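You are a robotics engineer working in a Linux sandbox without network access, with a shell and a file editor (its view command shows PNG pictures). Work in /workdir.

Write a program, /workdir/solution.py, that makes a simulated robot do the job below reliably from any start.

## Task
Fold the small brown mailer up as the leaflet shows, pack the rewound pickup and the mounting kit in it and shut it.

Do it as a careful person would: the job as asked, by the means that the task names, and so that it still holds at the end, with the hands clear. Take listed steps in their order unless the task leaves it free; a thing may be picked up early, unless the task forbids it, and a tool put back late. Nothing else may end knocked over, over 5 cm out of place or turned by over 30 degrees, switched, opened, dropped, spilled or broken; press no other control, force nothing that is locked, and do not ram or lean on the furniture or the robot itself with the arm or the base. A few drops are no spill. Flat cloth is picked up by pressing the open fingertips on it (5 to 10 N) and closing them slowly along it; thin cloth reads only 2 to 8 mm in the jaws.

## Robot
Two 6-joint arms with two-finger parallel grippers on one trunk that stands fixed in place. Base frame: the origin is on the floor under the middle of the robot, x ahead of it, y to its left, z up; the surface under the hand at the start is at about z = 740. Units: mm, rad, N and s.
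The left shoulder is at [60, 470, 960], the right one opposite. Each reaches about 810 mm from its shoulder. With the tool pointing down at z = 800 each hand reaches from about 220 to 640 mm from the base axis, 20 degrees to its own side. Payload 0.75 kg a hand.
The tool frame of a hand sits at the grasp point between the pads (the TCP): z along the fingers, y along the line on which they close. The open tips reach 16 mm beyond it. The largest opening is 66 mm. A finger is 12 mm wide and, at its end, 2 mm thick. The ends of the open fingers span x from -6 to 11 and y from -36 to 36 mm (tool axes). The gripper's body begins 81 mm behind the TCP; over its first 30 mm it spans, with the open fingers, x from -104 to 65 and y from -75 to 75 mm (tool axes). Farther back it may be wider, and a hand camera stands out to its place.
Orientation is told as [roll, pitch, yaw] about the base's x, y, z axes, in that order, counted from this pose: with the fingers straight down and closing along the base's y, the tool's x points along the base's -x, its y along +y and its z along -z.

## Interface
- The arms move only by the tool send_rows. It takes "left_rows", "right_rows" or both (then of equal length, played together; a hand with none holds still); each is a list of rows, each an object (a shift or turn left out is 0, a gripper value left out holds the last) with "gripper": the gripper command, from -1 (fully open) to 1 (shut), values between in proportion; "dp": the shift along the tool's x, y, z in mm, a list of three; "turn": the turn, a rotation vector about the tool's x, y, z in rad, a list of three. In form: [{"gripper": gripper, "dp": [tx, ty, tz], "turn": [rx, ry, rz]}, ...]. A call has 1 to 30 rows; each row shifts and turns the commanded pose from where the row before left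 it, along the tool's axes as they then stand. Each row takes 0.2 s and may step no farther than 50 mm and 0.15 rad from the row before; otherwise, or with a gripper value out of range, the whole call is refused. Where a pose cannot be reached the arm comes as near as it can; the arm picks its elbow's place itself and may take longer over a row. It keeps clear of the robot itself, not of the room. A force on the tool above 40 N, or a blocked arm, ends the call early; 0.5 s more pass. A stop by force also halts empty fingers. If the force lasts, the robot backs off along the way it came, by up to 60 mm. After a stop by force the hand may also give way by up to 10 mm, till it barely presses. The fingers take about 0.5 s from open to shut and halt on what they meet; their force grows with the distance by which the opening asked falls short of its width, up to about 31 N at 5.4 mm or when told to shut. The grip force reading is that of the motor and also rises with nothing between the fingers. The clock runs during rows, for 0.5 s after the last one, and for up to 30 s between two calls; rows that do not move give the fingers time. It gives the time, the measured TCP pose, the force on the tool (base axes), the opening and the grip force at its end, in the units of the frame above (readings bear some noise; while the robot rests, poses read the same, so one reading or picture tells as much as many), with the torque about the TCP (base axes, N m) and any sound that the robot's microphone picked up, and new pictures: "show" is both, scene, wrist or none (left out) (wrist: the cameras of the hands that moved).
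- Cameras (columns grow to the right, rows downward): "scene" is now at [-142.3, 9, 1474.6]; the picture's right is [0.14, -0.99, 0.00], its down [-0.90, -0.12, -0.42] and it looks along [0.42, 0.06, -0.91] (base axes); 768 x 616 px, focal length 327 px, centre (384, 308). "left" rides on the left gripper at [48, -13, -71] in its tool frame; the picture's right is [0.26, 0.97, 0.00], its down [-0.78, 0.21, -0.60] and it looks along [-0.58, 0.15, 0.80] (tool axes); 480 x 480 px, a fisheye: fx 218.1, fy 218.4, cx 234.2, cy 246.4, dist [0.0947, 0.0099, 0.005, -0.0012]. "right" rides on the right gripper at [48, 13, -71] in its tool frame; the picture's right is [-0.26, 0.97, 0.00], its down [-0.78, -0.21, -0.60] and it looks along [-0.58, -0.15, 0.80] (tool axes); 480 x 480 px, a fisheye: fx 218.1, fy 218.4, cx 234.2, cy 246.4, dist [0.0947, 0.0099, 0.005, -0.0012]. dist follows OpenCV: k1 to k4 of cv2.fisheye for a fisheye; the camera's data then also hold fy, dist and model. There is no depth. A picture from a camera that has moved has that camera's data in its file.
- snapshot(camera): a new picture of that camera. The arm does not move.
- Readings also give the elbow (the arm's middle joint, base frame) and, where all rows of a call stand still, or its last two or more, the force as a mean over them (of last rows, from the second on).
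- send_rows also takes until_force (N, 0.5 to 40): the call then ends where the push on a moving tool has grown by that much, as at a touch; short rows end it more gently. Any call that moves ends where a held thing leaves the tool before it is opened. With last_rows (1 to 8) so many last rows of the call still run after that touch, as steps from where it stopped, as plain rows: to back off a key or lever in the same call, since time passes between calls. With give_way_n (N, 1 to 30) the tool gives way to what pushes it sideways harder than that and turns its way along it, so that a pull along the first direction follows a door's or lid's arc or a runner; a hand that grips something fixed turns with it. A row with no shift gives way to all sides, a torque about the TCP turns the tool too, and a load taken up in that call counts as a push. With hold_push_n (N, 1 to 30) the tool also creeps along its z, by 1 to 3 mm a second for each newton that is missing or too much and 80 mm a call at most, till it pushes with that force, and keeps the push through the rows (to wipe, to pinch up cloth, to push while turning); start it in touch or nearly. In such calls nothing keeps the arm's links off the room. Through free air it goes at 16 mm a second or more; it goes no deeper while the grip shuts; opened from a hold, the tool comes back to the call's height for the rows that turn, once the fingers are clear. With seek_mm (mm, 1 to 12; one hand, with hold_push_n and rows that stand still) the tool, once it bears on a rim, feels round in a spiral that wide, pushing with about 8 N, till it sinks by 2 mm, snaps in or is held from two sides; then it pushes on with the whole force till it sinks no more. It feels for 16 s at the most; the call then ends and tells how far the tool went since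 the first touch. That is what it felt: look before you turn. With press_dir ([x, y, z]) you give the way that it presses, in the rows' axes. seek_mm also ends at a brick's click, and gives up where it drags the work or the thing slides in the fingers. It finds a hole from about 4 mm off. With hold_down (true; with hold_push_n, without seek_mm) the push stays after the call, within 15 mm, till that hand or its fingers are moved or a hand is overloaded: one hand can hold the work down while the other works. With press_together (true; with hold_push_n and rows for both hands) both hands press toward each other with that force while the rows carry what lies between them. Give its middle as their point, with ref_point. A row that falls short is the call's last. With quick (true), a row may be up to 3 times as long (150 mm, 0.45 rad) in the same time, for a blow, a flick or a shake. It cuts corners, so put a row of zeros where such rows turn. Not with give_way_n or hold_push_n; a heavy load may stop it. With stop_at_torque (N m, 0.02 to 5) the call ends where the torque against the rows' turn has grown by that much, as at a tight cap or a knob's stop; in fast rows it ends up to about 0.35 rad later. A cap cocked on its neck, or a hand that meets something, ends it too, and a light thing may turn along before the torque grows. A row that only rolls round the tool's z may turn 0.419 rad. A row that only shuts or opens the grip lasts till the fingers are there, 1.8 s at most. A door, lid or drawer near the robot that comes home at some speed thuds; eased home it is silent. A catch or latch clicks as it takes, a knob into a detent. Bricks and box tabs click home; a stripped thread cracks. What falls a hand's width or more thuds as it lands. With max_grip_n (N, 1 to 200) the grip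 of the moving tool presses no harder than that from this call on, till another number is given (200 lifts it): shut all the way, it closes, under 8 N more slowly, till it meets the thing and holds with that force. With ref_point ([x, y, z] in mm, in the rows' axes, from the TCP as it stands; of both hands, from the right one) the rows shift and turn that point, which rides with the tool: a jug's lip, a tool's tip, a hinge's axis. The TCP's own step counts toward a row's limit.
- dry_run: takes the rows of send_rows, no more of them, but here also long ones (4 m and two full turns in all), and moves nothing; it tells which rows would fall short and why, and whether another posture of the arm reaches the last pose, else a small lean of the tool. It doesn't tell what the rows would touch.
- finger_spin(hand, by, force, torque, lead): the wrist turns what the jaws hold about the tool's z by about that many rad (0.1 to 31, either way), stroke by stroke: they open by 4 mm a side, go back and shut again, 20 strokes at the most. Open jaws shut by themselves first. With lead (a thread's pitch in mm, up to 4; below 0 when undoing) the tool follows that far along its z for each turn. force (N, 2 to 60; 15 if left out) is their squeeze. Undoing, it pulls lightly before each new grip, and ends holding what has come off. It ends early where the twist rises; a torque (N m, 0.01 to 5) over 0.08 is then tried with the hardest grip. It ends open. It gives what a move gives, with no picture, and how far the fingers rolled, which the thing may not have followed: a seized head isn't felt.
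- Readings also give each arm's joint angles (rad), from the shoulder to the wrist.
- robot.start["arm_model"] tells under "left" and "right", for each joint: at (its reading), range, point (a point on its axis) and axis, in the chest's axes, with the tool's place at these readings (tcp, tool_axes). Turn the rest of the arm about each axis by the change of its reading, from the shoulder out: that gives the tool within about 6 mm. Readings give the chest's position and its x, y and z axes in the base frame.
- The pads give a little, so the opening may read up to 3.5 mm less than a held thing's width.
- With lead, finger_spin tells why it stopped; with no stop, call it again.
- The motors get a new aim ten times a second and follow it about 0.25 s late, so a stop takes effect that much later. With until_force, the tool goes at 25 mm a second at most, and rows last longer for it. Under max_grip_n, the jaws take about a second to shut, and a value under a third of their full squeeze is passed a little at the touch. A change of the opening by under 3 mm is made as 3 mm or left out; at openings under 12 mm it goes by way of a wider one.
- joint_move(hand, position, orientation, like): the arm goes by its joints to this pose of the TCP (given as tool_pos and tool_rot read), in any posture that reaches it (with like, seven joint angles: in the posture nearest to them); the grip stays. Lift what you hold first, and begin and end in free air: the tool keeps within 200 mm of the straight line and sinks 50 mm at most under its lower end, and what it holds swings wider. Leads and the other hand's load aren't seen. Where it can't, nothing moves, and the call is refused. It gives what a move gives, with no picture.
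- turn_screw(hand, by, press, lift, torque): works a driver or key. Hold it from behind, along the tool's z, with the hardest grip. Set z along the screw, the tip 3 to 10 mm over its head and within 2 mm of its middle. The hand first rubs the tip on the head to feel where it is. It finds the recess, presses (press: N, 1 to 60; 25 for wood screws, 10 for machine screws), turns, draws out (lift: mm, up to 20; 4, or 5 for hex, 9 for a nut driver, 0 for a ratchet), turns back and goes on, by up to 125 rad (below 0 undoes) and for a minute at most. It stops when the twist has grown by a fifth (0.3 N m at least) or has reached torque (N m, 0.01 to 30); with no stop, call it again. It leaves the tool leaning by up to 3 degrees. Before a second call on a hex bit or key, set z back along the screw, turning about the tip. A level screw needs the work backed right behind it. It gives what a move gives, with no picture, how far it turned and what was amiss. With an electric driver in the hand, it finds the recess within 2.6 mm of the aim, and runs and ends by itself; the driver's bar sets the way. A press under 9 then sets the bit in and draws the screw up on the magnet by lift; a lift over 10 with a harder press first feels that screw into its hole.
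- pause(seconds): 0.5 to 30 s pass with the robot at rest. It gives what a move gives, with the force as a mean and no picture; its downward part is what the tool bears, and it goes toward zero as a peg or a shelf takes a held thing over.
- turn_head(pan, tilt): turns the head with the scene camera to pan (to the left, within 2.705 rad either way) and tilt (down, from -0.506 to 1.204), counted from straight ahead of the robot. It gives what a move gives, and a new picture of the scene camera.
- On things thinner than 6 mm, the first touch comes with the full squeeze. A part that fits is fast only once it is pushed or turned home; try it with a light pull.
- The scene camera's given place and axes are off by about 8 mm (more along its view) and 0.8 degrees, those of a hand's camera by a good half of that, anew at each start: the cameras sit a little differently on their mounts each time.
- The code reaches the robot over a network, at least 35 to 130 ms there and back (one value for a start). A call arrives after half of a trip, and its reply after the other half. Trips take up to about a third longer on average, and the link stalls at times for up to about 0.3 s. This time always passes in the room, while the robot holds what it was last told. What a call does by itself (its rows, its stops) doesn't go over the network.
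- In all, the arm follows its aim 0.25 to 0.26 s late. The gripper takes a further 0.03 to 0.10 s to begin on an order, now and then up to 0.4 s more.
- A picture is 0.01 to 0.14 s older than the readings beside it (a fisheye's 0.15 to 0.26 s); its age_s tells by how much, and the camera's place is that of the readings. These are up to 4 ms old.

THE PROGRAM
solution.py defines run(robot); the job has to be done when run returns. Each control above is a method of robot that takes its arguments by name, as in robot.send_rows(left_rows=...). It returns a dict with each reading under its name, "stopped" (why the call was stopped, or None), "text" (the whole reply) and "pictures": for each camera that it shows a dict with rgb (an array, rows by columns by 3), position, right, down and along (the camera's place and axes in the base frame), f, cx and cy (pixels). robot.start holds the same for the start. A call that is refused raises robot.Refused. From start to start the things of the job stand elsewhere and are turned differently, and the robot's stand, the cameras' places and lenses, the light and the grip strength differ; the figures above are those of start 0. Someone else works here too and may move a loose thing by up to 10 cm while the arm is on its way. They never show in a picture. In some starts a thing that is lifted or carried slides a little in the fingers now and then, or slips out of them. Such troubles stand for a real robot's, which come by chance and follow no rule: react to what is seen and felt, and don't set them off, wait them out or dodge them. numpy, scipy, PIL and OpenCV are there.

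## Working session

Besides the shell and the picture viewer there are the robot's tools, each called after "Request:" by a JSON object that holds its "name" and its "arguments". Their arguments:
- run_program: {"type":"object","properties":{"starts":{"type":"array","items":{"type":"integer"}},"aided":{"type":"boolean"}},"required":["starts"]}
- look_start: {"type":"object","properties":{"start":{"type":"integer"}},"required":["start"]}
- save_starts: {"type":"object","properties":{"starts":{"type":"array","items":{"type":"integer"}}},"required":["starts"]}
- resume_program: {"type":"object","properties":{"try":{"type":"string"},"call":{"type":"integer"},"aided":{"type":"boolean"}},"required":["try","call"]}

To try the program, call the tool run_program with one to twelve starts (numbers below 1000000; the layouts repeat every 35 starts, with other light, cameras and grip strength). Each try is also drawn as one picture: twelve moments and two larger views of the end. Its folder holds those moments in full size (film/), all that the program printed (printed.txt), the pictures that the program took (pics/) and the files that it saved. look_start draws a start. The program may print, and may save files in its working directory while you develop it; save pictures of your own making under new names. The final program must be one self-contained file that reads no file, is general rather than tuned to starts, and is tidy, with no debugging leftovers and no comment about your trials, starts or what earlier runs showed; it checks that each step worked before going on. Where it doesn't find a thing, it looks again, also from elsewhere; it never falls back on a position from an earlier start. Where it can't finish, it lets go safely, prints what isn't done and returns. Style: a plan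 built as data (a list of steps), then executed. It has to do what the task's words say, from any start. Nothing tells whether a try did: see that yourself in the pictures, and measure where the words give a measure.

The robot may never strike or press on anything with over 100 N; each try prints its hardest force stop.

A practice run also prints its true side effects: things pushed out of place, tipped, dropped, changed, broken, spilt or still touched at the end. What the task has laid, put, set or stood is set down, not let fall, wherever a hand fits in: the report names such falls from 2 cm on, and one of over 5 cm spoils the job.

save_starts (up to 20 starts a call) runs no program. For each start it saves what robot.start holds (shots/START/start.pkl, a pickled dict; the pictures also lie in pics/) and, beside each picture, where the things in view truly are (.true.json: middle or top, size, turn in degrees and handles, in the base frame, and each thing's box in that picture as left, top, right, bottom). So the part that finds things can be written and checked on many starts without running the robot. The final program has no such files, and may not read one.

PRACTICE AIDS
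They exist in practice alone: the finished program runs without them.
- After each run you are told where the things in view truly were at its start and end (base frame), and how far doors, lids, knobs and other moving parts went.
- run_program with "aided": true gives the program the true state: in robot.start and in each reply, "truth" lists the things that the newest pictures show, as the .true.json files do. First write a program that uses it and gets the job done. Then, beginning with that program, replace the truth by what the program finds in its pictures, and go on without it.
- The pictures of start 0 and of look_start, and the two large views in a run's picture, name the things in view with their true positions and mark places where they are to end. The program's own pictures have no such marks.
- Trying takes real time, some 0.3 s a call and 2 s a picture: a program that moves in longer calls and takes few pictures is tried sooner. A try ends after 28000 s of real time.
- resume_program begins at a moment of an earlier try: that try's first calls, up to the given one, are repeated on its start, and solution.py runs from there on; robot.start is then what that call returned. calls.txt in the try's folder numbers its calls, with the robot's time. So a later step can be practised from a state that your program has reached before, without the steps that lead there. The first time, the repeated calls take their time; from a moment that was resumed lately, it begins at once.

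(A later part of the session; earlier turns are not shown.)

Request:
{"name": "run_program", "arguments": {"starts": [158,159,160,161,162,163,164,165,166,167,168,169]}}

```text
start 158: the program ran to its end; ended at 1251 s after 682 calls; force stops 0; side effects: none; picture: runs/081_start158/film.png
truly, at the start (base frame, mm): small brown mailer middle [394.0, 104.0, 741.0], turned -119.0 degrees; rewound pickup middle [429.0, -170.0, 756.0], turned -83.0 degrees; small brown mailer inside top [398.0, 102.0, 743.0], turned -119.0 degrees; mounting kit middle [510.0, -159.0, 756.0], turned -83.0 degrees; order board middle [473.0, -164.0, 744.0], turned -83.0 degrees; small brown mailer right inner wall middle [309.0, -52.0, 741.0], turned to -0.0 degrees (shut 90.0, open 0.0); small brown mailer right back ear middle [415.0, -24.0, 741.0], turned to 0.0 degrees (shut 90.0, open 0.0); small brown mailer right wall top middle [324.0, -24.0, 741.0], turned to -0.0 degrees (shut 90.0, open 0.0); small brown mailer right lid wing middle [490.0, -55.0, 741.0], turned to 0.0 degrees (shut 90.0, open 0.0); small brown mailer front wall middle [323.0, 143.0, 741.0], turned to 0.0 degrees (shut 90.0, open 0.0); small brown mailer right outer wall middle [340.0, 5.0, 741.0], turned to -0.0 degrees (shut 90.0, open 0.0); small brown mailer left front ear middle [373.0, 232.0, 741.0], turned to -0.0 degrees (shut 90.0, open 0.0); small brown mailer right front ear middle [275.0, 52.0, 741.0], turned to -0.0 degrees (shut 90.0, open 0.0); small brown mailer left outer wall middle [448.0, 203.0, 741.0], turned to -0.0 degrees (shut 90.0, open 0.0); small brown mailer left wall top middle [464.0, 232.0, 741.0], turned to -0.0 degrees (shut 90.0, open 0.0);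 small brown mailer back wall middle [465.0, 65.0, 741.0], turned to -0.0 degrees (shut 90.0, open 0.0)
truly, at the end (base frame, mm): small brown mailer left wall top middle [366.0, 134.0, 801.0], turned to 86.1 degrees (shut 90.0, open 0.0); small brown mailer left outer wall middle [366.0, 138.0, 771.0], turned to 89.5 degrees (shut 90.0, open 0.0); small brown mailer left inner wall middle [366.0, 131.0, 772.0], turned to 93.1 degrees (shut 90.0, open 0.0); order board middle [474.0, -161.0, 744.0], turned -83.0 degrees; red band t-shirt middle [727.0, -373.0, 777.0], its own corners (two of the hem, then the upper outer ends) [[786.0, -347.0, 741.0], [736.0, -394.0, 741.0], [622.0, -361.0, 745.0], [701.0, -332.0, 741.0]], the middle of its top edge [715.0, -359.0, 816.0], 16% lying open
truly, parts that move: small brown mailer right inner wall turns from 90 (shut) to 0 (open) degrees: -0 at the start, -0 to 108.5 on the way, 96.2 at the end; small brown mailer right back ear turns from 90 (shut) to 0 (open) degrees: 0 at the start, -28.1 to 146.2 on the way, 89.5 at the end; small brown mailer right wall top turns from 90 (shut) to 0 (open) degrees: -0 at the start, -0.2 to 98.2 on the way, 83.1 at the end; small brown mailer right lid wing turns from 90 (shut) to 0 (open) degrees: 0 at the start, 0 to 152.8 on the way, 90.9 at the end; small brown mailer front wall turns from 90 (shut) to 0 (open) degrees: 0 at the start, 0 to 146.9 on the way, 89.3 at the end; small brown mailer right outer wall turns from 90 (shut) to 0 (open) degrees: -0 at the start, -8.1 to 90.5 on the way, 89.6 at the end; small brown mailer left front ear turns from 90 (shut) to 0 (open) degrees: -0 at the start, -38.7 to 146.2 on the way, 89.4 at the end; small brown mailer right front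 ear turns from 90 (shut) to 0 (open) degrees: -0 at the start, -29.8 to 140.7 on the way, 89.4 at the end
The mailer is folded, packed and shut.

start 159: the program ran to its end; ended at 1129 s after 642 calls; force stops 0; side effects: none; picture: runs/081_start159/film.png
truly, at the start (base frame, mm): small brown mailer middle [438.0, 120.0, 741.0], turned -60.0 degrees; rewound pickup middle [441.0, -153.0, 756.0], turned 120.0 degrees; small brown mailer inside top [442.0, 122.0, 743.0], turned -60.0 degrees; mounting kit middle [370.0, -194.0, 756.0], turned 120.0 degrees; small brown mailer left outer wall middle [381.0, 218.0, 741.0], turned to -0.0 degrees (shut 90.0, open 0.0); small brown mailer front wall middle [368.0, 79.0, 741.0], turned to 0.0 degrees (shut 90.0, open 0.0); small brown mailer left front ear middle [318.0, 169.0, 741.0], turned to -0.0 degrees (shut 90.0, open 0.0); small brown mailer left wall top middle [365.0, 246.0, 741.0], turned to -0.0 degrees (shut 90.0, open 0.0); small brown mailer back wall middle [508.0, 161.0, 741.0], turned to -0.0 degrees (shut 90.0, open 0.0); small brown mailer left back ear middle [456.0, 248.0, 741.0], turned to 0.0 degrees (shut 90.0, open 0.0); small brown mailer left inner wall middle [349.0, 274.0, 741.0], turned to -0.0 degrees (shut 90.0, open 0.0); small brown mailer right front ear middle [421.0, -9.0, 741.0], turned to -0.0 degrees (shut 90.0, open 0.0); small brown mailer right outer wall middle [495.0, 22.0, 741.0], turned to -0.0 degrees (shut 90.0, open 0.0); small brown mailer right back ear middle [558.0, 71.0, 741.0], turned to 0.0 degrees (shut 90.0, open 0.0); small brown mailer lid middle [577.0, 200.0, 741.0], turned to -0.0 degrees (shut 90.0, open 0.0); small brown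 mailer left lid wing middle [530.0, 281.0, 741.0], turned to 0.0 degrees (shut 90.0, open 0.0)
truly, at the end (base frame, mm): order board middle [405.0, -172.0, 744.0], turned 119.0 degrees; small brown mailer left wall top middle [358.0, 126.0, 801.0], turned to 83.9 degrees (shut 90.0, open 0.0); small brown mailer left outer wall middle [358.0, 129.0, 771.0], turned to 89.6 degrees (shut 90.0, open 0.0); small brown mailer left inner wall middle [358.0, 122.0, 773.0], turned to 95.4 degrees (shut 90.0, open 0.0)
truly, parts that move: small brown mailer left outer wall turns from 90 (shut) to 0 (open) degrees: -0 at the start, -0.1 to 90.5 on the way, 89.6 at the end; small brown mailer front wall turns from 90 (shut) to 0 (open) degrees: 0 at the start, 0 to 146.9 on the way, 89.3 at the end; small brown mailer left front ear turns from 90 (shut) to 0 (open) degrees: -0 at the start, -38.9 to 144.1 on the way, 89.4 at the end; small brown mailer left wall top turns from 90 (shut) to 0 (open) degrees: -0 at the start, -0 to 92 on the way, 83.9 at the end; small brown mailer back wall turns from 90 (shut) to 0 (open) degrees: -0 at the start, -0 to 146.2 on the way, 91.1 at the end; small brown mailer left back ear turns from 90 (shut) to 0 (open) degrees: 0 at the start, -37.6 to 144.7 on the way, 89.5 at the end; small brown mailer left inner wall turns from 90 (shut) to 0 (open) degrees: -0 at the start, -0 to 110.1 on the way, 95.4 at the end; small brown mailer right front ear turns from 90 (shut) to 0 (open) degrees: -0 at the start, -29.9 to 141.3 on the way, 89.4 at the end
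The mailer is folded, packed and shut.

start 160: the program ran to its end; ended at 1211 s after 693 calls; force stops 0; side effects: none; picture: runs/081_start160/film.png
truly, at the start (base frame, mm): small brown mailer middle [260.0, 135.0, 741.0], turned -98.0 degrees; rewound pickup middle [314.0, -129.0, 756.0], turned -54.0 degrees; small brown mailer inside top [264.0, 135.0, 743.0], turned -98.0 degrees; mounting kit middle [381.0, -82.0, 756.0], turned -54.0 degrees; order board middle [350.0, -104.0, 744.0], turned -54.0 degrees; small brown mailer left back ear middle [353.0, 225.0, 741.0], turned to 0.0 degrees (shut 90.0, open 0.0); small brown mailer left outer wall middle [276.0, 247.0, 741.0], turned to -0.0 degrees (shut 90.0, open 0.0); small brown mailer left wall top middle [281.0, 279.0, 741.0], turned to -0.0 degrees (shut 90.0, open 0.0); small brown mailer right inner wall middle [234.0, -41.0, 741.0], turned to -0.0 degrees (shut 90.0, open 0.0); small brown mailer left lid wing middle [432.0, 204.0, 741.0], turned to 0.0 degrees (shut 90.0, open 0.0); small brown mailer left inner wall middle [286.0, 311.0, 741.0], turned to -0.0 degrees (shut 90.0, open 0.0); small brown mailer right back ear middle [324.0, 22.0, 741.0], turned to 0.0 degrees (shut 90.0, open 0.0); small brown mailer back wall middle [340.0, 123.0, 741.0], turned to -0.0 degrees (shut 90.0, open 0.0); small brown mailer right wall top middle [239.0, -9.0, 741.0], turned to -0.0 degrees (shut 90.0, open 0.0); small brown mailer right lid wing middle [405.0, 19.0, 741.0], turned to 0.0 degrees (shut 90.0, open 0.0); small brown mailer lid middle [419.0, 112.0, 741.0], turned to -0.0 degrees (shut 90.0, open 0.0)
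truly, at the end (base frame, mm): small brown mailer inside top [367.0, 111.0, 743.0], turned -91.0 degrees; small brown mailer left wall top middle [364.0, 192.0, 801.0], turned to 83.9 degrees (shut 90.0, open 0.0); small brown mailer left outer wall middle [364.0, 195.0, 771.0], turned to 89.6 degrees (shut 90.0, open 0.0); small brown mailer left inner wall middle [364.0, 188.0, 773.0], turned to 95.4 degrees (shut 90.0, open 0.0); red band t-shirt middle [627.0, -323.0, 777.0], its own corners (two of the hem, then the upper outer ends) [[686.0, -297.0, 741.0], [636.0, -344.0, 741.0], [522.0, -311.0, 745.0], [601.0, -282.0, 741.0]], the middle of its top edge [615.0, -309.0, 816.0], 16% lying open; small brown mailer lid middle [363.0, 112.0, 798.0], turned to 91.5 degrees (shut 90.0, open 0.0); small brown mailer front wall middle [311.0, 112.0, 771.0], turned to 89.3 degrees (shut 90.0, open 0.0); order board middle [354.0, -103.0, 744.0], turned -54.0 degrees
truly, parts that move: small brown mailer left back ear turns from 90 (shut) to 0 (open) degrees: 0 at the start, -37.2 to 145.1 on the way, 89.5 at the end; small brown mailer left outer wall turns from 90 (shut) to 0 (open) degrees: -0 at the start, -0 to 91 on the way, 89.6 at the end; small brown mailer left wall top turns from 90 (shut) to 0 (open) degrees: -0 at the start, -0 to 97.7 on the way, 83.9 at the end; small brown mailer right inner wall turns from 90 (shut) to 0 (open) degrees: -0 at the start, -0 to 104 on the way, 96.8 at the end; small brown mailer left lid wing turns from 90 (shut) to 0 (open) degrees: 0 at the start, 0 to 154.6 on the way, 91.9 at the end; small brown mailer left inner wall turns from 90 (shut) to 0 (open) degrees: -0 at the start, -0 to 110.1 on the way, 95.4 at the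 end; small brown mailer right back ear turns from 90 (shut) to 0 (open) degrees: 0 at the start, -25.9 to 146.8 on the way, 89.5 at the end; small brown mailer back wall turns from 90 (shut) to 0 (open) degrees: -0 at the start, -0 to 145.9 on the way, 91.1 at the end
The mailer is folded, packed and shut.

start 161: the program ran to its end; ended at 1259 s after 694 calls; force stops 0; side effects: none; picture: runs/081_start161/film.png
truly, at the start (base frame, mm): small brown mailer middle [376.0, 239.0, 741.0], turned -105.0 degrees; rewound pickup middle [422.0, -69.0, 756.0], turned -110.0 degrees; small brown mailer inside top [380.0, 238.0, 743.0], turned -105.0 degrees; mounting kit middle [499.0, -97.0, 756.0], turned -110.0 degrees; small brown mailer left outer wall middle [405.0, 348.0, 741.0], turned to -0.0 degrees (shut 90.0, open 0.0); small brown mailer left back ear middle [479.0, 317.0, 741.0], turned to 0.0 degrees (shut 90.0, open 0.0); small brown mailer left wall top middle [414.0, 379.0, 741.0], turned to -0.0 degrees (shut 90.0, open 0.0); small brown mailer left front ear middle [326.0, 358.0, 741.0], turned to -0.0 degrees (shut 90.0, open 0.0); small brown mailer left inner wall middle [422.0, 410.0, 741.0], turned to -0.0 degrees (shut 90.0, open 0.0); small brown mailer back wall middle [454.0, 217.0, 741.0], turned to -0.0 degrees (shut 90.0, open 0.0); small brown mailer front wall middle [298.0, 260.0, 741.0], turned to 0.0 degrees (shut 90.0, open 0.0); small brown mailer left lid wing middle [555.0, 287.0, 741.0], turned to 0.0 degrees (shut 90.0, open 0.0); small brown mailer lid middle [531.0, 197.0, 741.0], turned to -0.0 degrees (shut 90.0, open 0.0); small brown mailer right back ear middle [426.0, 119.0, 741.0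], turned to 0.0 degrees (shut 90.0, open 0.0); small brown mailer right outer wall middle [347.0, 129.0, 741.0], turned to -0.0 degrees (shut 90.0, open 0.0); small brown mailer right front ear middle [272.0, 160.0, 741.0], turned to -0.0 degrees (shut 90.0, open 0.0)
truly, at the end (base frame, mm): small brown mailer inside top [376.0, 135.0, 743.0], turned -93.0 degrees; small brown mailer left wall top middle [376.0, 215.0, 801.0], turned to 85.1 degrees (shut 90.0, open 0.0); small brown mailer left outer wall middle [376.0, 218.0, 771.0], turned to 89.5 degrees (shut 90.0, open 0.0); small brown mailer left inner wall middle [376.0, 211.0, 772.0], turned to 94.2 degrees (shut 90.0, open 0.0); small brown mailer lid middle [372.0, 135.0, 798.0], turned to 91.5 degrees (shut 90.0, open 0.0); small brown mailer front wall middle [320.0, 138.0, 771.0], turned to 89.3 degrees (shut 90.0, open 0.0)
truly, parts that move: small brown mailer left outer wall turns from 90 (shut) to 0 (open) degrees: -0 at the start, -0.1 to 91.5 on the way, 89.5 at the end; small brown mailer left back ear turns from 90 (shut) to 0 (open) degrees: 0 at the start, -37.9 to 145 on the way, 89.4 at the end; small brown mailer left wall top turns from 90 (shut) to 0 (open) degrees: -0 at the start, -0.1 to 97.1 on the way, 85.1 at the end; small brown mailer left front ear turns from 90 (shut) to 0 (open) degrees: -0 at the start, -39.2 to 144.1 on the way, 89.4 at the end; small brown mailer left inner wall turns from 90 (shut) to 0 (open) degrees: -0 at the start, -0 to 100 on the way, 94.2 at the end; small brown mailer back wall turns from 90 (shut) to 0 (open) degrees: -0 at the start, -0 to 146 on the way, 91.1 at the end; small brown mailer front wall turns from 90 (shut) to 0 (open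) degrees: 0 at the start, 0 to 146.5 on the way, 89.3 at the end; small brown mailer left lid wing turns from 90 (shut) to 0 (open) degrees: 0 at the start, 0 to 154.6 on the way, 92 at the end
solution.py:761: RuntimeWarning: covariance is not symmetric positive-semidefinite.
  others = np.random.default_rng(0).multivariate_normal(self.x, self.P, tries - 1)
The mailer is folded, packed and shut.

start 162: the program ran to its end; ended at 1193 s after 661 calls; force stops 0; side effects: none; picture: runs/081_start162/film.png
truly, at the start (base frame, mm): small brown mailer middle [374.0, 113.0, 741.0], turned -72.0 degrees; rewound pickup middle [366.0, -168.0, 756.0], turned 143.0 degrees; small brown mailer inside top [377.0, 115.0, 743.0], turned -72.0 degrees; mounting kit middle [317.0, -233.0, 756.0], turned 143.0 degrees; order board middle [340.0, -203.0, 744.0], turned 143.0 degrees; small brown mailer right front ear middle [330.0, -9.0, 741.0], turned to -0.0 degrees (shut 90.0, open 0.0); small brown mailer right inner wall middle [429.0, -56.0, 741.0], turned to -0.0 degrees (shut 90.0, open 0.0); small brown mailer front wall middle [297.0, 88.0, 741.0], turned to 0.0 degrees (shut 90.0, open 0.0); small brown mailer left front ear middle [266.0, 186.0, 741.0], turned to -0.0 degrees (shut 90.0, open 0.0); small brown mailer right wall top middle [419.0, -25.0, 741.0], turned to -0.0 degrees (shut 90.0, open 0.0); small brown mailer left outer wall middle [338.0, 221.0, 741.0], turned to -0.0 degrees (shut 90.0, open 0.0); small brown mailer left wall top middle [328.0, 252.0, 741.0], turned to -0.0 degrees (shut 90.0, open 0.0); small brown mailer right outer wall middle [409.0, 6.0, 741.0], turned to -0.0 degrees (shut 90.0, open 0.0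); small brown mailer back wall middle [451.0, 139.0, 741.0], turned to -0.0 degrees (shut 90.0, open 0.0); small brown mailer left back ear middle [417.0, 235.0, 741.0], turned to 0.0 degrees (shut 90.0, open 0.0); small brown mailer left inner wall middle [318.0, 282.0, 741.0], turned to -0.0 degrees (shut 90.0, open 0.0)
truly, at the end (base frame, mm): order board middle [347.0, -208.0, 744.0], turned 143.0 degrees; red band t-shirt middle [677.0, -373.0, 777.0], its own corners (two of the hem, then the upper outer ends) [[736.0, -347.0, 741.0], [686.0, -394.0, 741.0], [572.0, -361.0, 745.0], [651.0, -332.0, 741.0]], the middle of its top edge [665.0, -359.0, 816.0], 16% lying open; small brown mailer left wall top middle [358.0, 96.0, 801.0], turned to 83.2 degrees (shut 90.0, open 0.0); small brown mailer left outer wall middle [358.0, 99.0, 771.0], turned to 89.6 degrees (shut 90.0, open 0.0); small brown mailer left inner wall middle [357.0, 92.0, 773.0], turned to 96.0 degrees (shut 90.0, open 0.0); small brown mailer right wall top middle [354.0, -65.0, 801.0], turned to 81.6 degrees (shut 90.0, open 0.0)
truly, parts that move: small brown mailer right front ear turns from 90 (shut) to 0 (open) degrees: -0 at the start, -29.5 to 140.2 on the way, 89.4 at the end; small brown mailer right inner wall turns from 90 (shut) to 0 (open) degrees: -0 at the start, -0 to 101.6 on the way, 97.6 at the end; small brown mailer front wall turns from 90 (shut) to 0 (open) degrees: 0 at the start, 0 to 146.8 on the way, 89.2 at the end; small brown mailer left front ear turns from 90 (shut) to 0 (open) degrees: -0 at the start, -38.9 to 143.3 on the way, 89.4 at the end; small brown mailer right wall top turns from 90 (shut) to 0 (open) degrees: -0 at the start, -0.6 to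 98.4 on the way, 81.6 at the end; small brown mailer left outer wall turns from 90 (shut) to 0 (open) degrees: -0 at the start, -0 to 90.6 on the way, 89.6 at the end; small brown mailer left wall top turns from 90 (shut) to 0 (open) degrees: -0 at the start, -0.1 to 93.3 on the way, 83.2 at the end; small brown mailer right outer wall turns from 90 (shut) to 0 (open) degrees: -0 at the start, -3.4 to 90.5 on the way, 89.6 at the end
The mailer is folded, packed and shut.

start 163: the program ran to its end; ended at 1282 s after 700 calls; force stops 0; side effects: none; picture: runs/081_start163/film.png
truly, at the start (base frame, mm): small brown mailer middle [334.0, 183.0, 741.0], turned -71.0 degrees; rewound pickup middle [379.0, -163.0, 756.0], turned 93.0 degrees; small brown mailer inside top [338.0, 184.0, 743.0], turned -71.0 degrees; mounting kit middle [297.0, -167.0, 756.0], turned 93.0 degrees; small brown mailer back wall middle [411.0, 209.0, 741.0], turned to -0.0 degrees (shut 90.0, open 0.0); small brown mailer left back ear middle [377.0, 305.0, 741.0], turned to 0.0 degrees (shut 90.0, open 0.0); small brown mailer lid middle [486.0, 234.0, 741.0], turned to -0.0 degrees (shut 90.0, open 0.0); small brown mailer left lid wing middle [457.0, 323.0, 741.0], turned to 0.0 degrees (shut 90.0, open 0.0); small brown mailer right inner wall middle [391.0, 14.0, 741.0], turned to -0.0 degrees (shut 90.0, open 0.0); order board middle [335.0, -165.0, 744.0], turned 93.0 degrees; small brown mailer left outer wall middle [298.0, 290.0, 741.0], turned to -0.0 degrees (shut 90.0, open 0.0); small brown mailer right wall top middle [381.0, 45.0, 741.0], turned to -0.0 degrees (shut 90.0, open 0.0); small brown mailer right back ear middle [442.0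, 111.0, 741.0], turned to 0.0 degrees (shut 90.0, open 0.0); small brown mailer tuck flap middle [558.0, 258.0, 741.0], turned to -0.0 degrees (shut 90.0, open 0.0); small brown mailer right lid wing middle [516.0, 145.0, 741.0], turned to 0.0 degrees (shut 90.0, open 0.0); small brown mailer left wall top middle [288.0, 321.0, 741.0], turned to -0.0 degrees (shut 90.0, open 0.0)
truly, at the end (base frame, mm): red band t-shirt middle [627.0, -373.0, 777.0], its own corners (two of the hem, then the upper outer ends) [[686.0, -347.0, 741.0], [636.0, -394.0, 741.0], [522.0, -361.0, 745.0], [601.0, -332.0, 741.0]], the middle of its top edge [615.0, -359.0, 816.0], 16% lying open; order board middle [337.0, -164.0, 744.0], turned 92.0 degrees; small brown mailer left wall top middle [363.0, 132.0, 801.0], turned to 84.4 degrees (shut 90.0, open 0.0); small brown mailer left outer wall middle [363.0, 136.0, 771.0], turned to 89.5 degrees (shut 90.0, open 0.0); small brown mailer left inner wall middle [363.0, 128.0, 772.0], turned to 94.8 degrees (shut 90.0, open 0.0)
truly, parts that move: small brown mailer back wall turns from 90 (shut) to 0 (open) degrees: -0 at the start, -0 to 145.7 on the way, 91.1 at the end; small brown mailer left back ear turns from 90 (shut) to 0 (open) degrees: 0 at the start, -36.1 to 145 on the way, 89.5 at the end; small brown mailer lid turns from 90 (shut) to 0 (open) degrees: -0 at the start, -3.6 to 91.5 on the way, 91.5 at the end; small brown mailer left lid wing turns from 90 (shut) to 0 (open) degrees: 0 at the start, 0 to 153.4 on the way, 91.2 at the end; small brown mailer right inner wall turns from 90 (shut) to 0 (open) degrees: -0 at the start, -0 to 109.3 on the way, 96.6 at the end; small brown mailer left outer wall turns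 from 90 (shut) to 0 (open) degrees: -0 at the start, -0 to 90.9 on the way, 89.5 at the end; small brown mailer right wall top turns from 90 (shut) to 0 (open) degrees: -0 at the start, -0.5 to 98.1 on the way, 82.6 at the end; small brown mailer right back ear turns from 90 (shut) to 0 (open) degrees: 0 at the start, -25.3 to 148.6 on the way, 89.5 at the end
The mailer is folded, packed and shut.

start 164: the program ran to its end; ended at 1184 s after 644 calls; force stops 0; side effects: none; picture: runs/081_start164/film.png
truly, at the start (base frame, mm): small brown mailer middle [330.0, 216.0, 741.0], turned -84.0 degrees; rewound pickup middle [453.0, -176.0, 756.0], turned 123.0 degrees; small brown mailer inside top [334.0, 216.0, 743.0], turned -84.0 degrees; mounting kit middle [384.0, -221.0, 756.0], turned 123.0 degrees; small brown mailer back wall middle [410.0, 225.0, 741.0], turned to -0.0 degrees (shut 90.0, open 0.0); small brown mailer left back ear middle [398.0, 327.0, 741.0], turned to 0.0 degrees (shut 90.0, open 0.0); small brown mailer left outer wall middle [317.0, 328.0, 741.0], turned to -0.0 degrees (shut 90.0, open 0.0); small brown mailer left lid wing middle [479.0, 326.0, 741.0], turned to 0.0 degrees (shut 90.0, open 0.0); small brown mailer lid middle [489.0, 234.0, 741.0], turned to -0.0 degrees (shut 90.0, open 0.0); small brown mailer left wall top middle [314.0, 361.0, 741.0], turned to -0.0 degrees (shut 90.0, open 0.0); small brown mailer right inner wall middle [349.0, 39.0, 741.0], turned to -0.0 degrees (shut 90.0, open 0.0); small brown mailer left inner wall middle [310.0, 393.0, 741.0], turned to -0.0 degrees (shut 90.0, open 0.0); small brown mailer right back ear middle [420.0, 123.0, 741.0], turned to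 0.0 degrees (shut 90.0, open 0.0); small brown mailer left front ear middle [240.0, 309.0, 741.0], turned to -0.0 degrees (shut 90.0, open 0.0); small brown mailer front wall middle [250.0, 207.0, 741.0], turned to 0.0 degrees (shut 90.0, open 0.0); small brown mailer right wall top middle [346.0, 71.0, 741.0], turned to -0.0 degrees (shut 90.0, open 0.0)
truly, at the end (base frame, mm): order board middle [416.0, -198.0, 744.0], turned 123.0 degrees; red band t-shirt middle [677.0, -373.0, 777.0], its own corners (two of the hem, then the upper outer ends) [[736.0, -347.0, 741.0], [686.0, -394.0, 741.0], [572.0, -361.0, 745.0], [651.0, -332.0, 741.0]], the middle of its top edge [665.0, -359.0, 816.0], 16% lying open; small brown mailer left wall top middle [351.0, 91.0, 801.0], turned to 85.0 degrees (shut 90.0, open 0.0); small brown mailer left outer wall middle [352.0, 94.0, 771.0], turned to 89.5 degrees (shut 90.0, open 0.0); small brown mailer left inner wall middle [351.0, 87.0, 772.0], turned to 94.3 degrees (shut 90.0, open 0.0); small brown mailer right wall top middle [345.0, -70.0, 801.0], turned to 83.2 degrees (shut 90.0, open 0.0)
truly, parts that move: small brown mailer back wall turns from 90 (shut) to 0 (open) degrees: -0 at the start, -0 to 146.1 on the way, 91.2 at the end; small brown mailer left back ear turns from 90 (shut) to 0 (open) degrees: 0 at the start, -38.1 to 147.4 on the way, 89.5 at the end; small brown mailer left outer wall turns from 90 (shut) to 0 (open) degrees: -0 at the start, -0 to 91.5 on the way, 89.5 at the end; small brown mailer left lid wing turns from 90 (shut) to 0 (open) degrees: 0 at the start, 0 to 155 on the way, 92.4 at the end; small brown mailer lid turns from 90 (shut) to 0 (open) degrees: -0 at the start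, -3.4 to 91.5 on the way, 91.5 at the end; small brown mailer left wall top turns from 90 (shut) to 0 (open) degrees: -0 at the start, -0 to 97.3 on the way, 85 at the end; small brown mailer right inner wall turns from 90 (shut) to 0 (open) degrees: -0 at the start, -0 to 100.9 on the way, 96.1 at the end; small brown mailer left inner wall turns from 90 (shut) to 0 (open) degrees: -0 at the start, -0 to 102 on the way, 94.3 at the end
The mailer is folded, packed and shut.

start 165: the program ran to its end; ended at 1192 s after 657 calls; force stops 0; side effects: none; picture: runs/081_start165/film.png
truly, at the start (base frame, mm): small brown mailer middle [305.0, 223.0, 741.0], turned -82.0 degrees; rewound pickup middle [482.0, -109.0, 756.0], turned 73.0 degrees; small brown mailer inside top [309.0, 224.0, 743.0], turned -82.0 degrees; mounting kit middle [403.0, -85.0, 756.0], turned 73.0 degrees; small brown mailer left back ear middle [369.0, 336.0, 741.0], turned to 0.0 degrees (shut 90.0, open 0.0); small brown mailer left lid wing middle [451.0, 338.0, 741.0], turned to 0.0 degrees (shut 90.0, open 0.0); small brown mailer back wall middle [385.0, 235.0, 741.0], turned to -0.0 degrees (shut 90.0, open 0.0); small brown mailer left outer wall middle [289.0, 335.0, 741.0], turned to -0.0 degrees (shut 90.0, open 0.0); small brown mailer lid middle [464.0, 246.0, 741.0], turned to -0.0 degrees (shut 90.0, open 0.0); small brown mailer left wall top middle [284.0, 368.0, 741.0], turned to -0.0 degrees (shut 90.0, open 0.0); small brown mailer left inner wall middle [280.0, 399.0, 741.0], turned to -0.0 degrees (shut 90.0, open 0.0); small brown mailer tuck flap middle [539.0, 257.0, 741.0], turned to -0.0 degrees (shut 90.0, open 0.0); small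 brown mailer left front ear middle [212.0, 313.0, 741.0], turned to -0.0 degrees (shut 90.0, open 0.0); small brown mailer right lid wing middle [477.0, 153.0, 741.0], turned to 0.0 degrees (shut 90.0, open 0.0); small brown mailer right back ear middle [398.0, 133.0, 741.0], turned to 0.0 degrees (shut 90.0, open 0.0); small brown mailer front wall middle [225.0, 212.0, 741.0], turned to 0.0 degrees (shut 90.0, open 0.0)
truly, at the end (base frame, mm): small brown mailer inside top [363.0, 121.0, 743.0], turned -91.0 degrees; small brown mailer left wall top middle [360.0, 201.0, 801.0], turned to 82.3 degrees (shut 90.0, open 0.0); small brown mailer left outer wall middle [360.0, 204.0, 771.0], turned to 89.6 degrees (shut 90.0, open 0.0); small brown mailer left inner wall middle [360.0, 197.0, 773.0], turned to 97.0 degrees (shut 90.0, open 0.0); small brown mailer lid middle [359.0, 121.0, 798.0], turned to 91.5 degrees (shut 90.0, open 0.0); small brown mailer front wall middle [307.0, 122.0, 771.0], turned to 89.3 degrees (shut 90.0, open 0.0); red band t-shirt middle [677.0, -323.0, 777.0], its own corners (two of the hem, then the upper outer ends) [[736.0, -297.0, 741.0], [686.0, -344.0, 741.0], [572.0, -311.0, 745.0], [651.0, -282.0, 741.0]], the middle of its top edge [665.0, -309.0, 816.0], 16% lying open
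truly, parts that move: small brown mailer left back ear turns from 90 (shut) to 0 (open) degrees: 0 at the start, -37.8 to 143.3 on the way, 89.5 at the end; small brown mailer left lid wing turns from 90 (shut) to 0 (open) degrees: 0 at the start, 0 to 153.9 on the way, 91.3 at the end; small brown mailer back wall turns from 90 (shut) to 0 (open) degrees: -0 at the start, -0 to 146.3 on the way, 91.1 at the end; small brown mailer left outer wall turns from 90 (shut) to 0 (open) degrees: -0 at the start, -0 to 90.9 on the way, 89.6 at the end; small brown mailer lid turns from 90 (shut) to 0 (open) degrees: -0 at the start, -3 to 91.5 on the way, 91.5 at the end; small brown mailer left wall top turns from 90 (shut) to 0 (open) degrees: -0 at the start, -0 to 93.4 on the way, 82.3 at the end; small brown mailer left inner wall turns from 90 (shut) to 0 (open) degrees: -0 at the start, -0 to 105.3 on the way, 97 at the end; small brown mailer tuck flap turns from 90 (shut) to 0 (open) degrees: -0 at the start, -0 to 118.5 on the way, 88.1 at the end
The mailer is folded, packed and shut.

start 166: the program ran to its end; ended at 1265 s after 733 calls; force stops 0; side effects: none; picture: runs/081_start166/film.png
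truly, at the start (base frame, mm): small brown mailer middle [479.0, 239.0, 741.0], turned -77.0 degrees; rewound pickup middle [455.0, -85.0, 756.0], turned 139.0 degrees; small brown mailer inside top [483.0, 240.0, 743.0], turned -77.0 degrees; mounting kit middle [402.0, -147.0, 756.0], turned 139.0 degrees; small brown mailer left outer wall middle [453.0, 349.0, 741.0], turned to -0.0 degrees (shut 90.0, open 0.0); small brown mailer left front ear middle [378.0, 321.0, 741.0], turned to -0.0 degrees (shut 90.0, open 0.0); small brown mailer left wall top middle [445.0, 381.0, 741.0], turned to -0.0 degrees (shut 90.0, open 0.0); small brown mailer left back ear middle [533.0, 357.0, 741.0], turned to 0.0 degrees (shut 90.0, open 0.0); small brown mailer front wall middle [400.0, 221.0, 741.0], turned to 0.0 degrees (shut 90.0, open 0.0); small brown mailer left inner wall middle [438.0, 412.0, 741.0], turned to -0.0 degrees (shut 90.0, open 0.0); small brown mailer back wall middle [558.0, 258.0, 741.0], turned to -0.0 degrees (shut 90.0, open 0.0); order board middle [426.0, -119.0, 744.0], turned 139.0 degrees; small brown mailer left lid wing middle [614.0, 367.0, 741.0], turned to 0.0 degrees (shut 90.0, open 0.0); small brown mailer right outer wall middle [504.0, 129.0, 741.0], turned to -0.0 degrees (shut 90.0, open 0.0); small brown mailer right front ear middle [425.0, 121.0, 741.0], turned to -0.0 degrees (shut 90.0, open 0.0); small brown mailer lid middle [635.0, 276.0, 741.0], turned to -0.0 degrees (shut 90.0, open 0.0)
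truly, at the end (base frame, mm): small brown mailer inside top [358.0, 98.0, 743.0], turned -89.0 degrees; small brown mailer left wall top middle [352.0, 178.0, 801.0], turned to 82.1 degrees (shut 90.0, open 0.0); small brown mailer left outer wall middle [352.0, 182.0, 771.0], turned to 89.6 degrees (shut 90.0, open 0.0); small brown mailer left inner wall middle [353.0, 174.0, 773.0], turned to 97.1 degrees (shut 90.0, open 0.0); small brown mailer lid middle [354.0, 98.0, 798.0], turned to 91.5 degrees (shut 90.0, open 0.0); order board middle [431.0, -116.0, 744.0], turned 139.0 degrees; small brown mailer front wall middle [302.0, 97.0, 771.0], turned to 89.3 degrees (shut 90.0, open 0.0)
truly, parts that move: small brown mailer left outer wall turns from 90 (shut) to 0 (open) degrees: -0 at the start, -0 to 90.4 on the way, 89.6 at the end; small brown mailer left front ear turns from 90 (shut) to 0 (open) degrees: -0 at the start, -38.8 to 144.9 on the way, 89.4 at the end; small brown mailer left wall top turns from 90 (shut) to 0 (open) degrees: -0 at the start, -0 to 97.7 on the way, 82.1 at the end; small brown mailer left back ear turns from 90 (shut) to 0 (open) degrees: 0 at the start, -38.1 to 144.3 on the way, 89.5 at the end; small brown mailer front wall turns from 90 (shut) to 0 (open) degrees: 0 at the start, 0 to 146.7 on the way, 89.3 at the end; small brown mailer left inner wall turns from 90 (shut) to 0 (open) degrees: -0 at the start, -0 to 100.4 on the way, 97.1 at the end; small brown mailer back wall turns from 90 (shut) to 0 (open) degrees: -0 at the start, -0 to 146.1 on the way, 91.1 at the end; small brown mailer left lid wing turns from 90 (shut) to 0 (open) degrees: 0 at the start, 0 to 150.6 on the way, 89.4 at the end
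The mailer is folded, packed and shut.

start 167: the program ran to its end; ended at 1140 s after 641 calls; force stops 0; side effects: none; picture: runs/081_start167/film.png
truly, at the start (base frame, mm): small brown mailer middle [404.0, 157.0, 741.0], turned -89.0 degrees; rewound pickup middle [426.0, -173.0, 756.0], turned -144.0 degrees; small brown mailer inside top [408.0, 157.0, 743.0], turned -89.0 degrees; mounting kit middle [474.0, -240.0, 756.0], turned -144.0 degrees; order board middle [452.0, -209.0, 744.0], turned -144.0 degrees; small brown mailer right inner wall middle [409.0, -21.0, 741.0], turned to -0.0 degrees (shut 90.0, open 0.0); small brown mailer right wall top middle [408.0, 11.0, 741.0], turned to -0.0 degrees (shut 90.0, open 0.0); small brown mailer right outer wall middle [407.0, 44.0, 741.0], turned to -0.0 degrees (shut 90.0, open 0.0); small brown mailer left front ear middle [322.0, 257.0, 741.0], turned to -0.0 degrees (shut 90.0, open 0.0); small brown mailer front wall middle [323.0, 155.0, 741.0], turned to 0.0 degrees (shut 90.0, open 0.0); small brown mailer left outer wall middle [401.0, 270.0, 741.0], turned to -0.0 degrees (shut 90.0, open 0.0); small brown mailer left wall top middle [400.0, 303.0, 741.0], turned to -0.0 degrees (shut 90.0, open 0.0); small brown mailer right front ear middle [327.0, 52.0, 741.0], turned to -0.0 degrees (shut 90.0, open 0.0); small brown mailer right back ear middle [486.0, 57.0, 741.0], turned to 0.0 degrees (shut 90.0, open 0.0); small brown mailer left back ear middle [481.0, 261.0, 741.0], turned to 0.0 degrees (shut 90.0, open 0.0); small brown mailer back wall middle [485.0, 159.0, 741.0], turned to -0.0 degrees (shut 90.0, open 0.0)
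truly, at the end (base frame, mm): order board middle [458.0, -212.0, 744.0], turned -143.0 degrees; small brown mailer left wall top middle [366.0, 104.0, 801.0], turned to 85.3 degrees (shut 90.0, open 0.0); small brown mailer left outer wall middle [366.0, 107.0, 771.0], turned to 89.5 degrees (shut 90.0, open 0.0); small brown mailer left inner wall middle [366.0, 100.0, 772.0], turned to 94.0 degrees (shut 90.0, open 0.0); red band t-shirt middle [727.0, -423.0, 777.0], its own corners (two of the hem, then the upper outer ends) [[786.0, -397.0, 741.0], [736.0, -444.0, 741.0], [622.0, -411.0, 745.0], [701.0, -382.0, 741.0]], the middle of its top edge [715.0, -409.0, 816.0], 16% lying open
truly, parts that move: small brown mailer right inner wall turns from 90 (shut) to 0 (open) degrees: -0 at the start, -0 to 108 on the way, 94.6 at the end; small brown mailer right wall top turns from 90 (shut) to 0 (open) degrees: -0 at the start, -0.6 to 98.3 on the way, 84.7 at the end; small brown mailer right outer wall turns from 90 (shut) to 0 (open) degrees: -0 at the start, -3.8 to 90.6 on the way, 89.5 at the end; small brown mailer left front ear turns from 90 (shut) to 0 (open) degrees: -0 at the start, -39 to 137.7 on the way, 89.4 at the end; small brown mailer front wall turns from 90 (shut) to 0 (open) degrees: 0 at the start, 0 to 146.4 on the way, 89.3 at the end; small brown mailer left outer wall turns from 90 (shut) to 0 (open) degrees: -0 at the start, -0.2 to 91.3 on the way, 89.5 at the end; small brown mailer left wall top turns from 90 (shut) to 0 (open) degrees: -0 at the start, -0 to 96.1 on the way, 85.3 at the end; small brown mailer right front ear turns from 90 (shut) to 0 (open) degrees: -0 at the start, -28.1 to 138.8 on the way, 89.4 at the end
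The mailer is folded, packed and shut.

start 168: the program ran to its end; ended at 1191 s after 668 calls; force stops 0; side effects: none; picture: runs/081_start168/film.png
truly, at the start (base frame, mm): small brown mailer middle [328.0, 201.0, 741.0], turned -55.0 degrees; rewound pickup middle [407.0, -201.0, 756.0], turned -33.0 degrees; small brown mailer inside top [331.0, 203.0, 743.0], turned -55.0 degrees; mounting kit middle [451.0, -132.0, 756.0], turned -33.0 degrees; small brown mailer tuck flap middle [521.0, 337.0, 741.0], turned to -0.0 degrees (shut 90.0, open 0.0); small brown mailer lid middle [459.0, 294.0, 741.0], turned to -0.0 degrees (shut 90.0, open 0.0); small brown mailer left lid wing middle [406.0, 370.0, 741.0], turned to 0.0 degrees (shut 90.0, open 0.0); small brown mailer back wall middle [394.0, 248.0, 741.0], turned to -0.0 degrees (shut 90.0, open 0.0); small brown mailer right lid wing middle [513.0, 217.0, 741.0], turned to 0.0 degrees (shut 90.0, open 0.0); order board middle [431.0, -164.0, 744.0], turned -33.0 degrees; small brown mailer left back ear middle [334.0, 331.0, 741.0], turned to 0.0 degrees (shut 90.0, open 0.0); small brown mailer right front ear middle [322.0, 71.0, 741.0], turned to -0.0 degrees (shut 90.0, open 0.0); small brown mailer right inner wall middle [431.0, 56.0, 741.0], turned to -0.0 degrees (shut 90.0, open 0.0); small brown mailer right wall top middle [412.0, 82.0, 741.0], turned to -0.0 degrees (shut 90.0, open 0.0); small brown mailer right back ear middle [452.0, 163.0, 741.0], turned to 0.0 degrees (shut 90.0, open 0.0); small brown mailer right outer wall middle [393.0, 109.0, 741.0], turned to -0.0 degrees (shut 90.0, open 0.0)
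truly, at the end (base frame, mm): order board middle [433.0, -177.0, 744.0], turned -31.0 degrees; small brown mailer left wall top middle [366.0, 133.0, 801.0], turned to 81.1 degrees (shut 90.0, open 0.0); small brown mailer left outer wall middle [366.0, 136.0, 771.0], turned to 89.6 degrees (shut 90.0, open 0.0); red band t-shirt middle [677.0, -373.0, 777.0], its own corners (two of the hem, then the upper outer ends) [[736.0, -347.0, 741.0], [686.0, -394.0, 741.0], [572.0, -361.0, 745.0], [651.0, -332.0, 741.0]], the middle of its top edge [665.0, -359.0, 816.0], 16% lying open; small brown mailer left inner wall middle [366.0, 129.0, 773.0], turned to 98.1 degrees (shut 90.0, open 0.0)
truly, parts that move: small brown mailer tuck flap turns from 90 (shut) to 0 (open) degrees: -0 at the start, -0 to 117.2 on the way, 88.1 at the end; small brown mailer lid turns from 90 (shut) to 0 (open) degrees: -0 at the start, -3.2 to 91.5 on the way, 91.5 at the end; small brown mailer left lid wing turns from 90 (shut) to 0 (open) degrees: 0 at the start, 0 to 154.4 on the way, 91.9 at the end; small brown mailer back wall turns from 90 (shut) to 0 (open) degrees: -0 at the start, -0 to 146.1 on the way, 91.1 at the end; small brown mailer right lid wing turns from 90 (shut) to 0 (open) degrees: 0 at the start, 0 to 150.2 on the way, 89.1 at the end; small brown mailer left back ear turns from 90 (shut) to 0 (open) degrees: 0 at the start, -38 to 144.2 on the way, 89.5 at the end; small brown mailer right front ear turns from 90 (shut) to 0 (open) degrees: -0 at the start, -29.4 to 140.1 on the way, 89.4 at the end; small brown mailer right inner wall turns from 90 (shut) to 0 (open) degrees: -0 at the start, -0 to 105.9 on the way, 95.2 at the end
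The mailer is folded, packed and shut.

start 169: the program ran to its end; ended at 1232 s after 668 calls; force stops 0; side effects: none; picture: runs/081_start169/film.png
truly, at the start (base frame, mm): small brown mailer middle [369.0, 263.0, 741.0], turned -96.0 degrees; rewound pickup middle [384.0, -191.0, 756.0], turned -27.0 degrees; small brown mailer inside top [373.0, 262.0, 743.0], turned -96.0 degrees; mounting kit middle [422.0, -118.0, 756.0], turned -27.0 degrees; small brown mailer front wall middle [288.0, 272.0, 741.0], turned to 0.0 degrees (shut 90.0, open 0.0); small brown mailer left outer wall middle [381.0, 375.0, 741.0], turned to -0.0 degrees (shut 90.0, open 0.0); small brown mailer back wall middle [449.0, 254.0, 741.0], turned to -0.0 degrees (shut 90.0, open 0.0); small brown mailer left front ear middle [301.0, 373.0, 741.0], turned to -0.0 degrees (shut 90.0, open 0.0); small brown mailer left back ear middle [459.0, 356.0, 741.0], turned to 0.0 degrees (shut 90.0, open 0.0); small brown mailer left wall top middle [385.0, 408.0, 741.0], turned to -0.0 degrees (shut 90.0, open 0.0); small brown mailer right outer wall middle [356.0, 150.0, 741.0], turned to -0.0 degrees (shut 90.0, open 0.0); small brown mailer right front ear middle [278.0, 170.0, 741.0], turned to -0.0 degrees (shut 90.0, open 0.0); small brown mailer right back ear middle [436.0, 152.0, 741.0], turned to 0.0 degrees (shut 90.0, open 0.0); small brown mailer left inner wall middle [388.0, 440.0, 741.0], turned to -0.0 degrees (shut 90.0, open 0.0); small brown mailer right wall top middle [353.0, 118.0, 741.0], turned to -0.0 degrees (shut 90.0, open 0.0); small brown mailer lid middle [528.0, 245.0, 741.0], turned to -0.0 degrees (shut 90.0, open 0.0)
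truly, at the end (base frame, mm): small brown mailer left wall top middle [372.0, 147.0, 801.0], turned to 85.0 degrees (shut 90.0, open 0.0); small brown mailer left outer wall middle [372.0, 150.0, 771.0], turned to 89.5 degrees (shut 90.0, open 0.0); small brown mailer left inner wall middle [371.0, 143.0, 772.0], turned to 94.3 degrees (shut 90.0, open 0.0); order board middle [407.0, -150.0, 744.0], turned -27.0 degrees; small brown mailer lid middle [367.0, 67.0, 798.0], turned to 91.5 degrees (shut 90.0, open 0.0)
truly, parts that move: small brown mailer front wall turns from 90 (shut) to 0 (open) degrees: 0 at the start, 0 to 147 on the way, 89.3 at the end; small brown mailer left outer wall turns from 90 (shut) to 0 (open) degrees: -0 at the start, -0.1 to 92.3 on the way, 89.5 at the end; small brown mailer back wall turns from 90 (shut) to 0 (open) degrees: -0 at the start, -0 to 146.1 on the way, 91.1 at the end; small brown mailer left front ear turns from 90 (shut) to 0 (open) degrees: -0 at the start, -38.7 to 141 on the way, 89.4 at the end; small brown mailer left back ear turns from 90 (shut) to 0 (open) degrees: 0 at the start, -37.7 to 141.3 on the way, 89.5 at the end; small brown mailer left wall top turns from 90 (shut) to 0 (open) degrees: -0 at the start, -0.1 to 87.8 on the way, 85 at the end; small brown mailer right outer wall turns from 90 (shut) to 0 (open) degrees: -0 at the start, -6.6 to 90.5 on the way, 89.6 at the end; small brown mailer right front ear turns from 90 (shut) to 0 (open) degrees: -0 at the start, -30 to 140.3 on the way, 89.4 at the end
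The mailer is folded, packed and shut.
```

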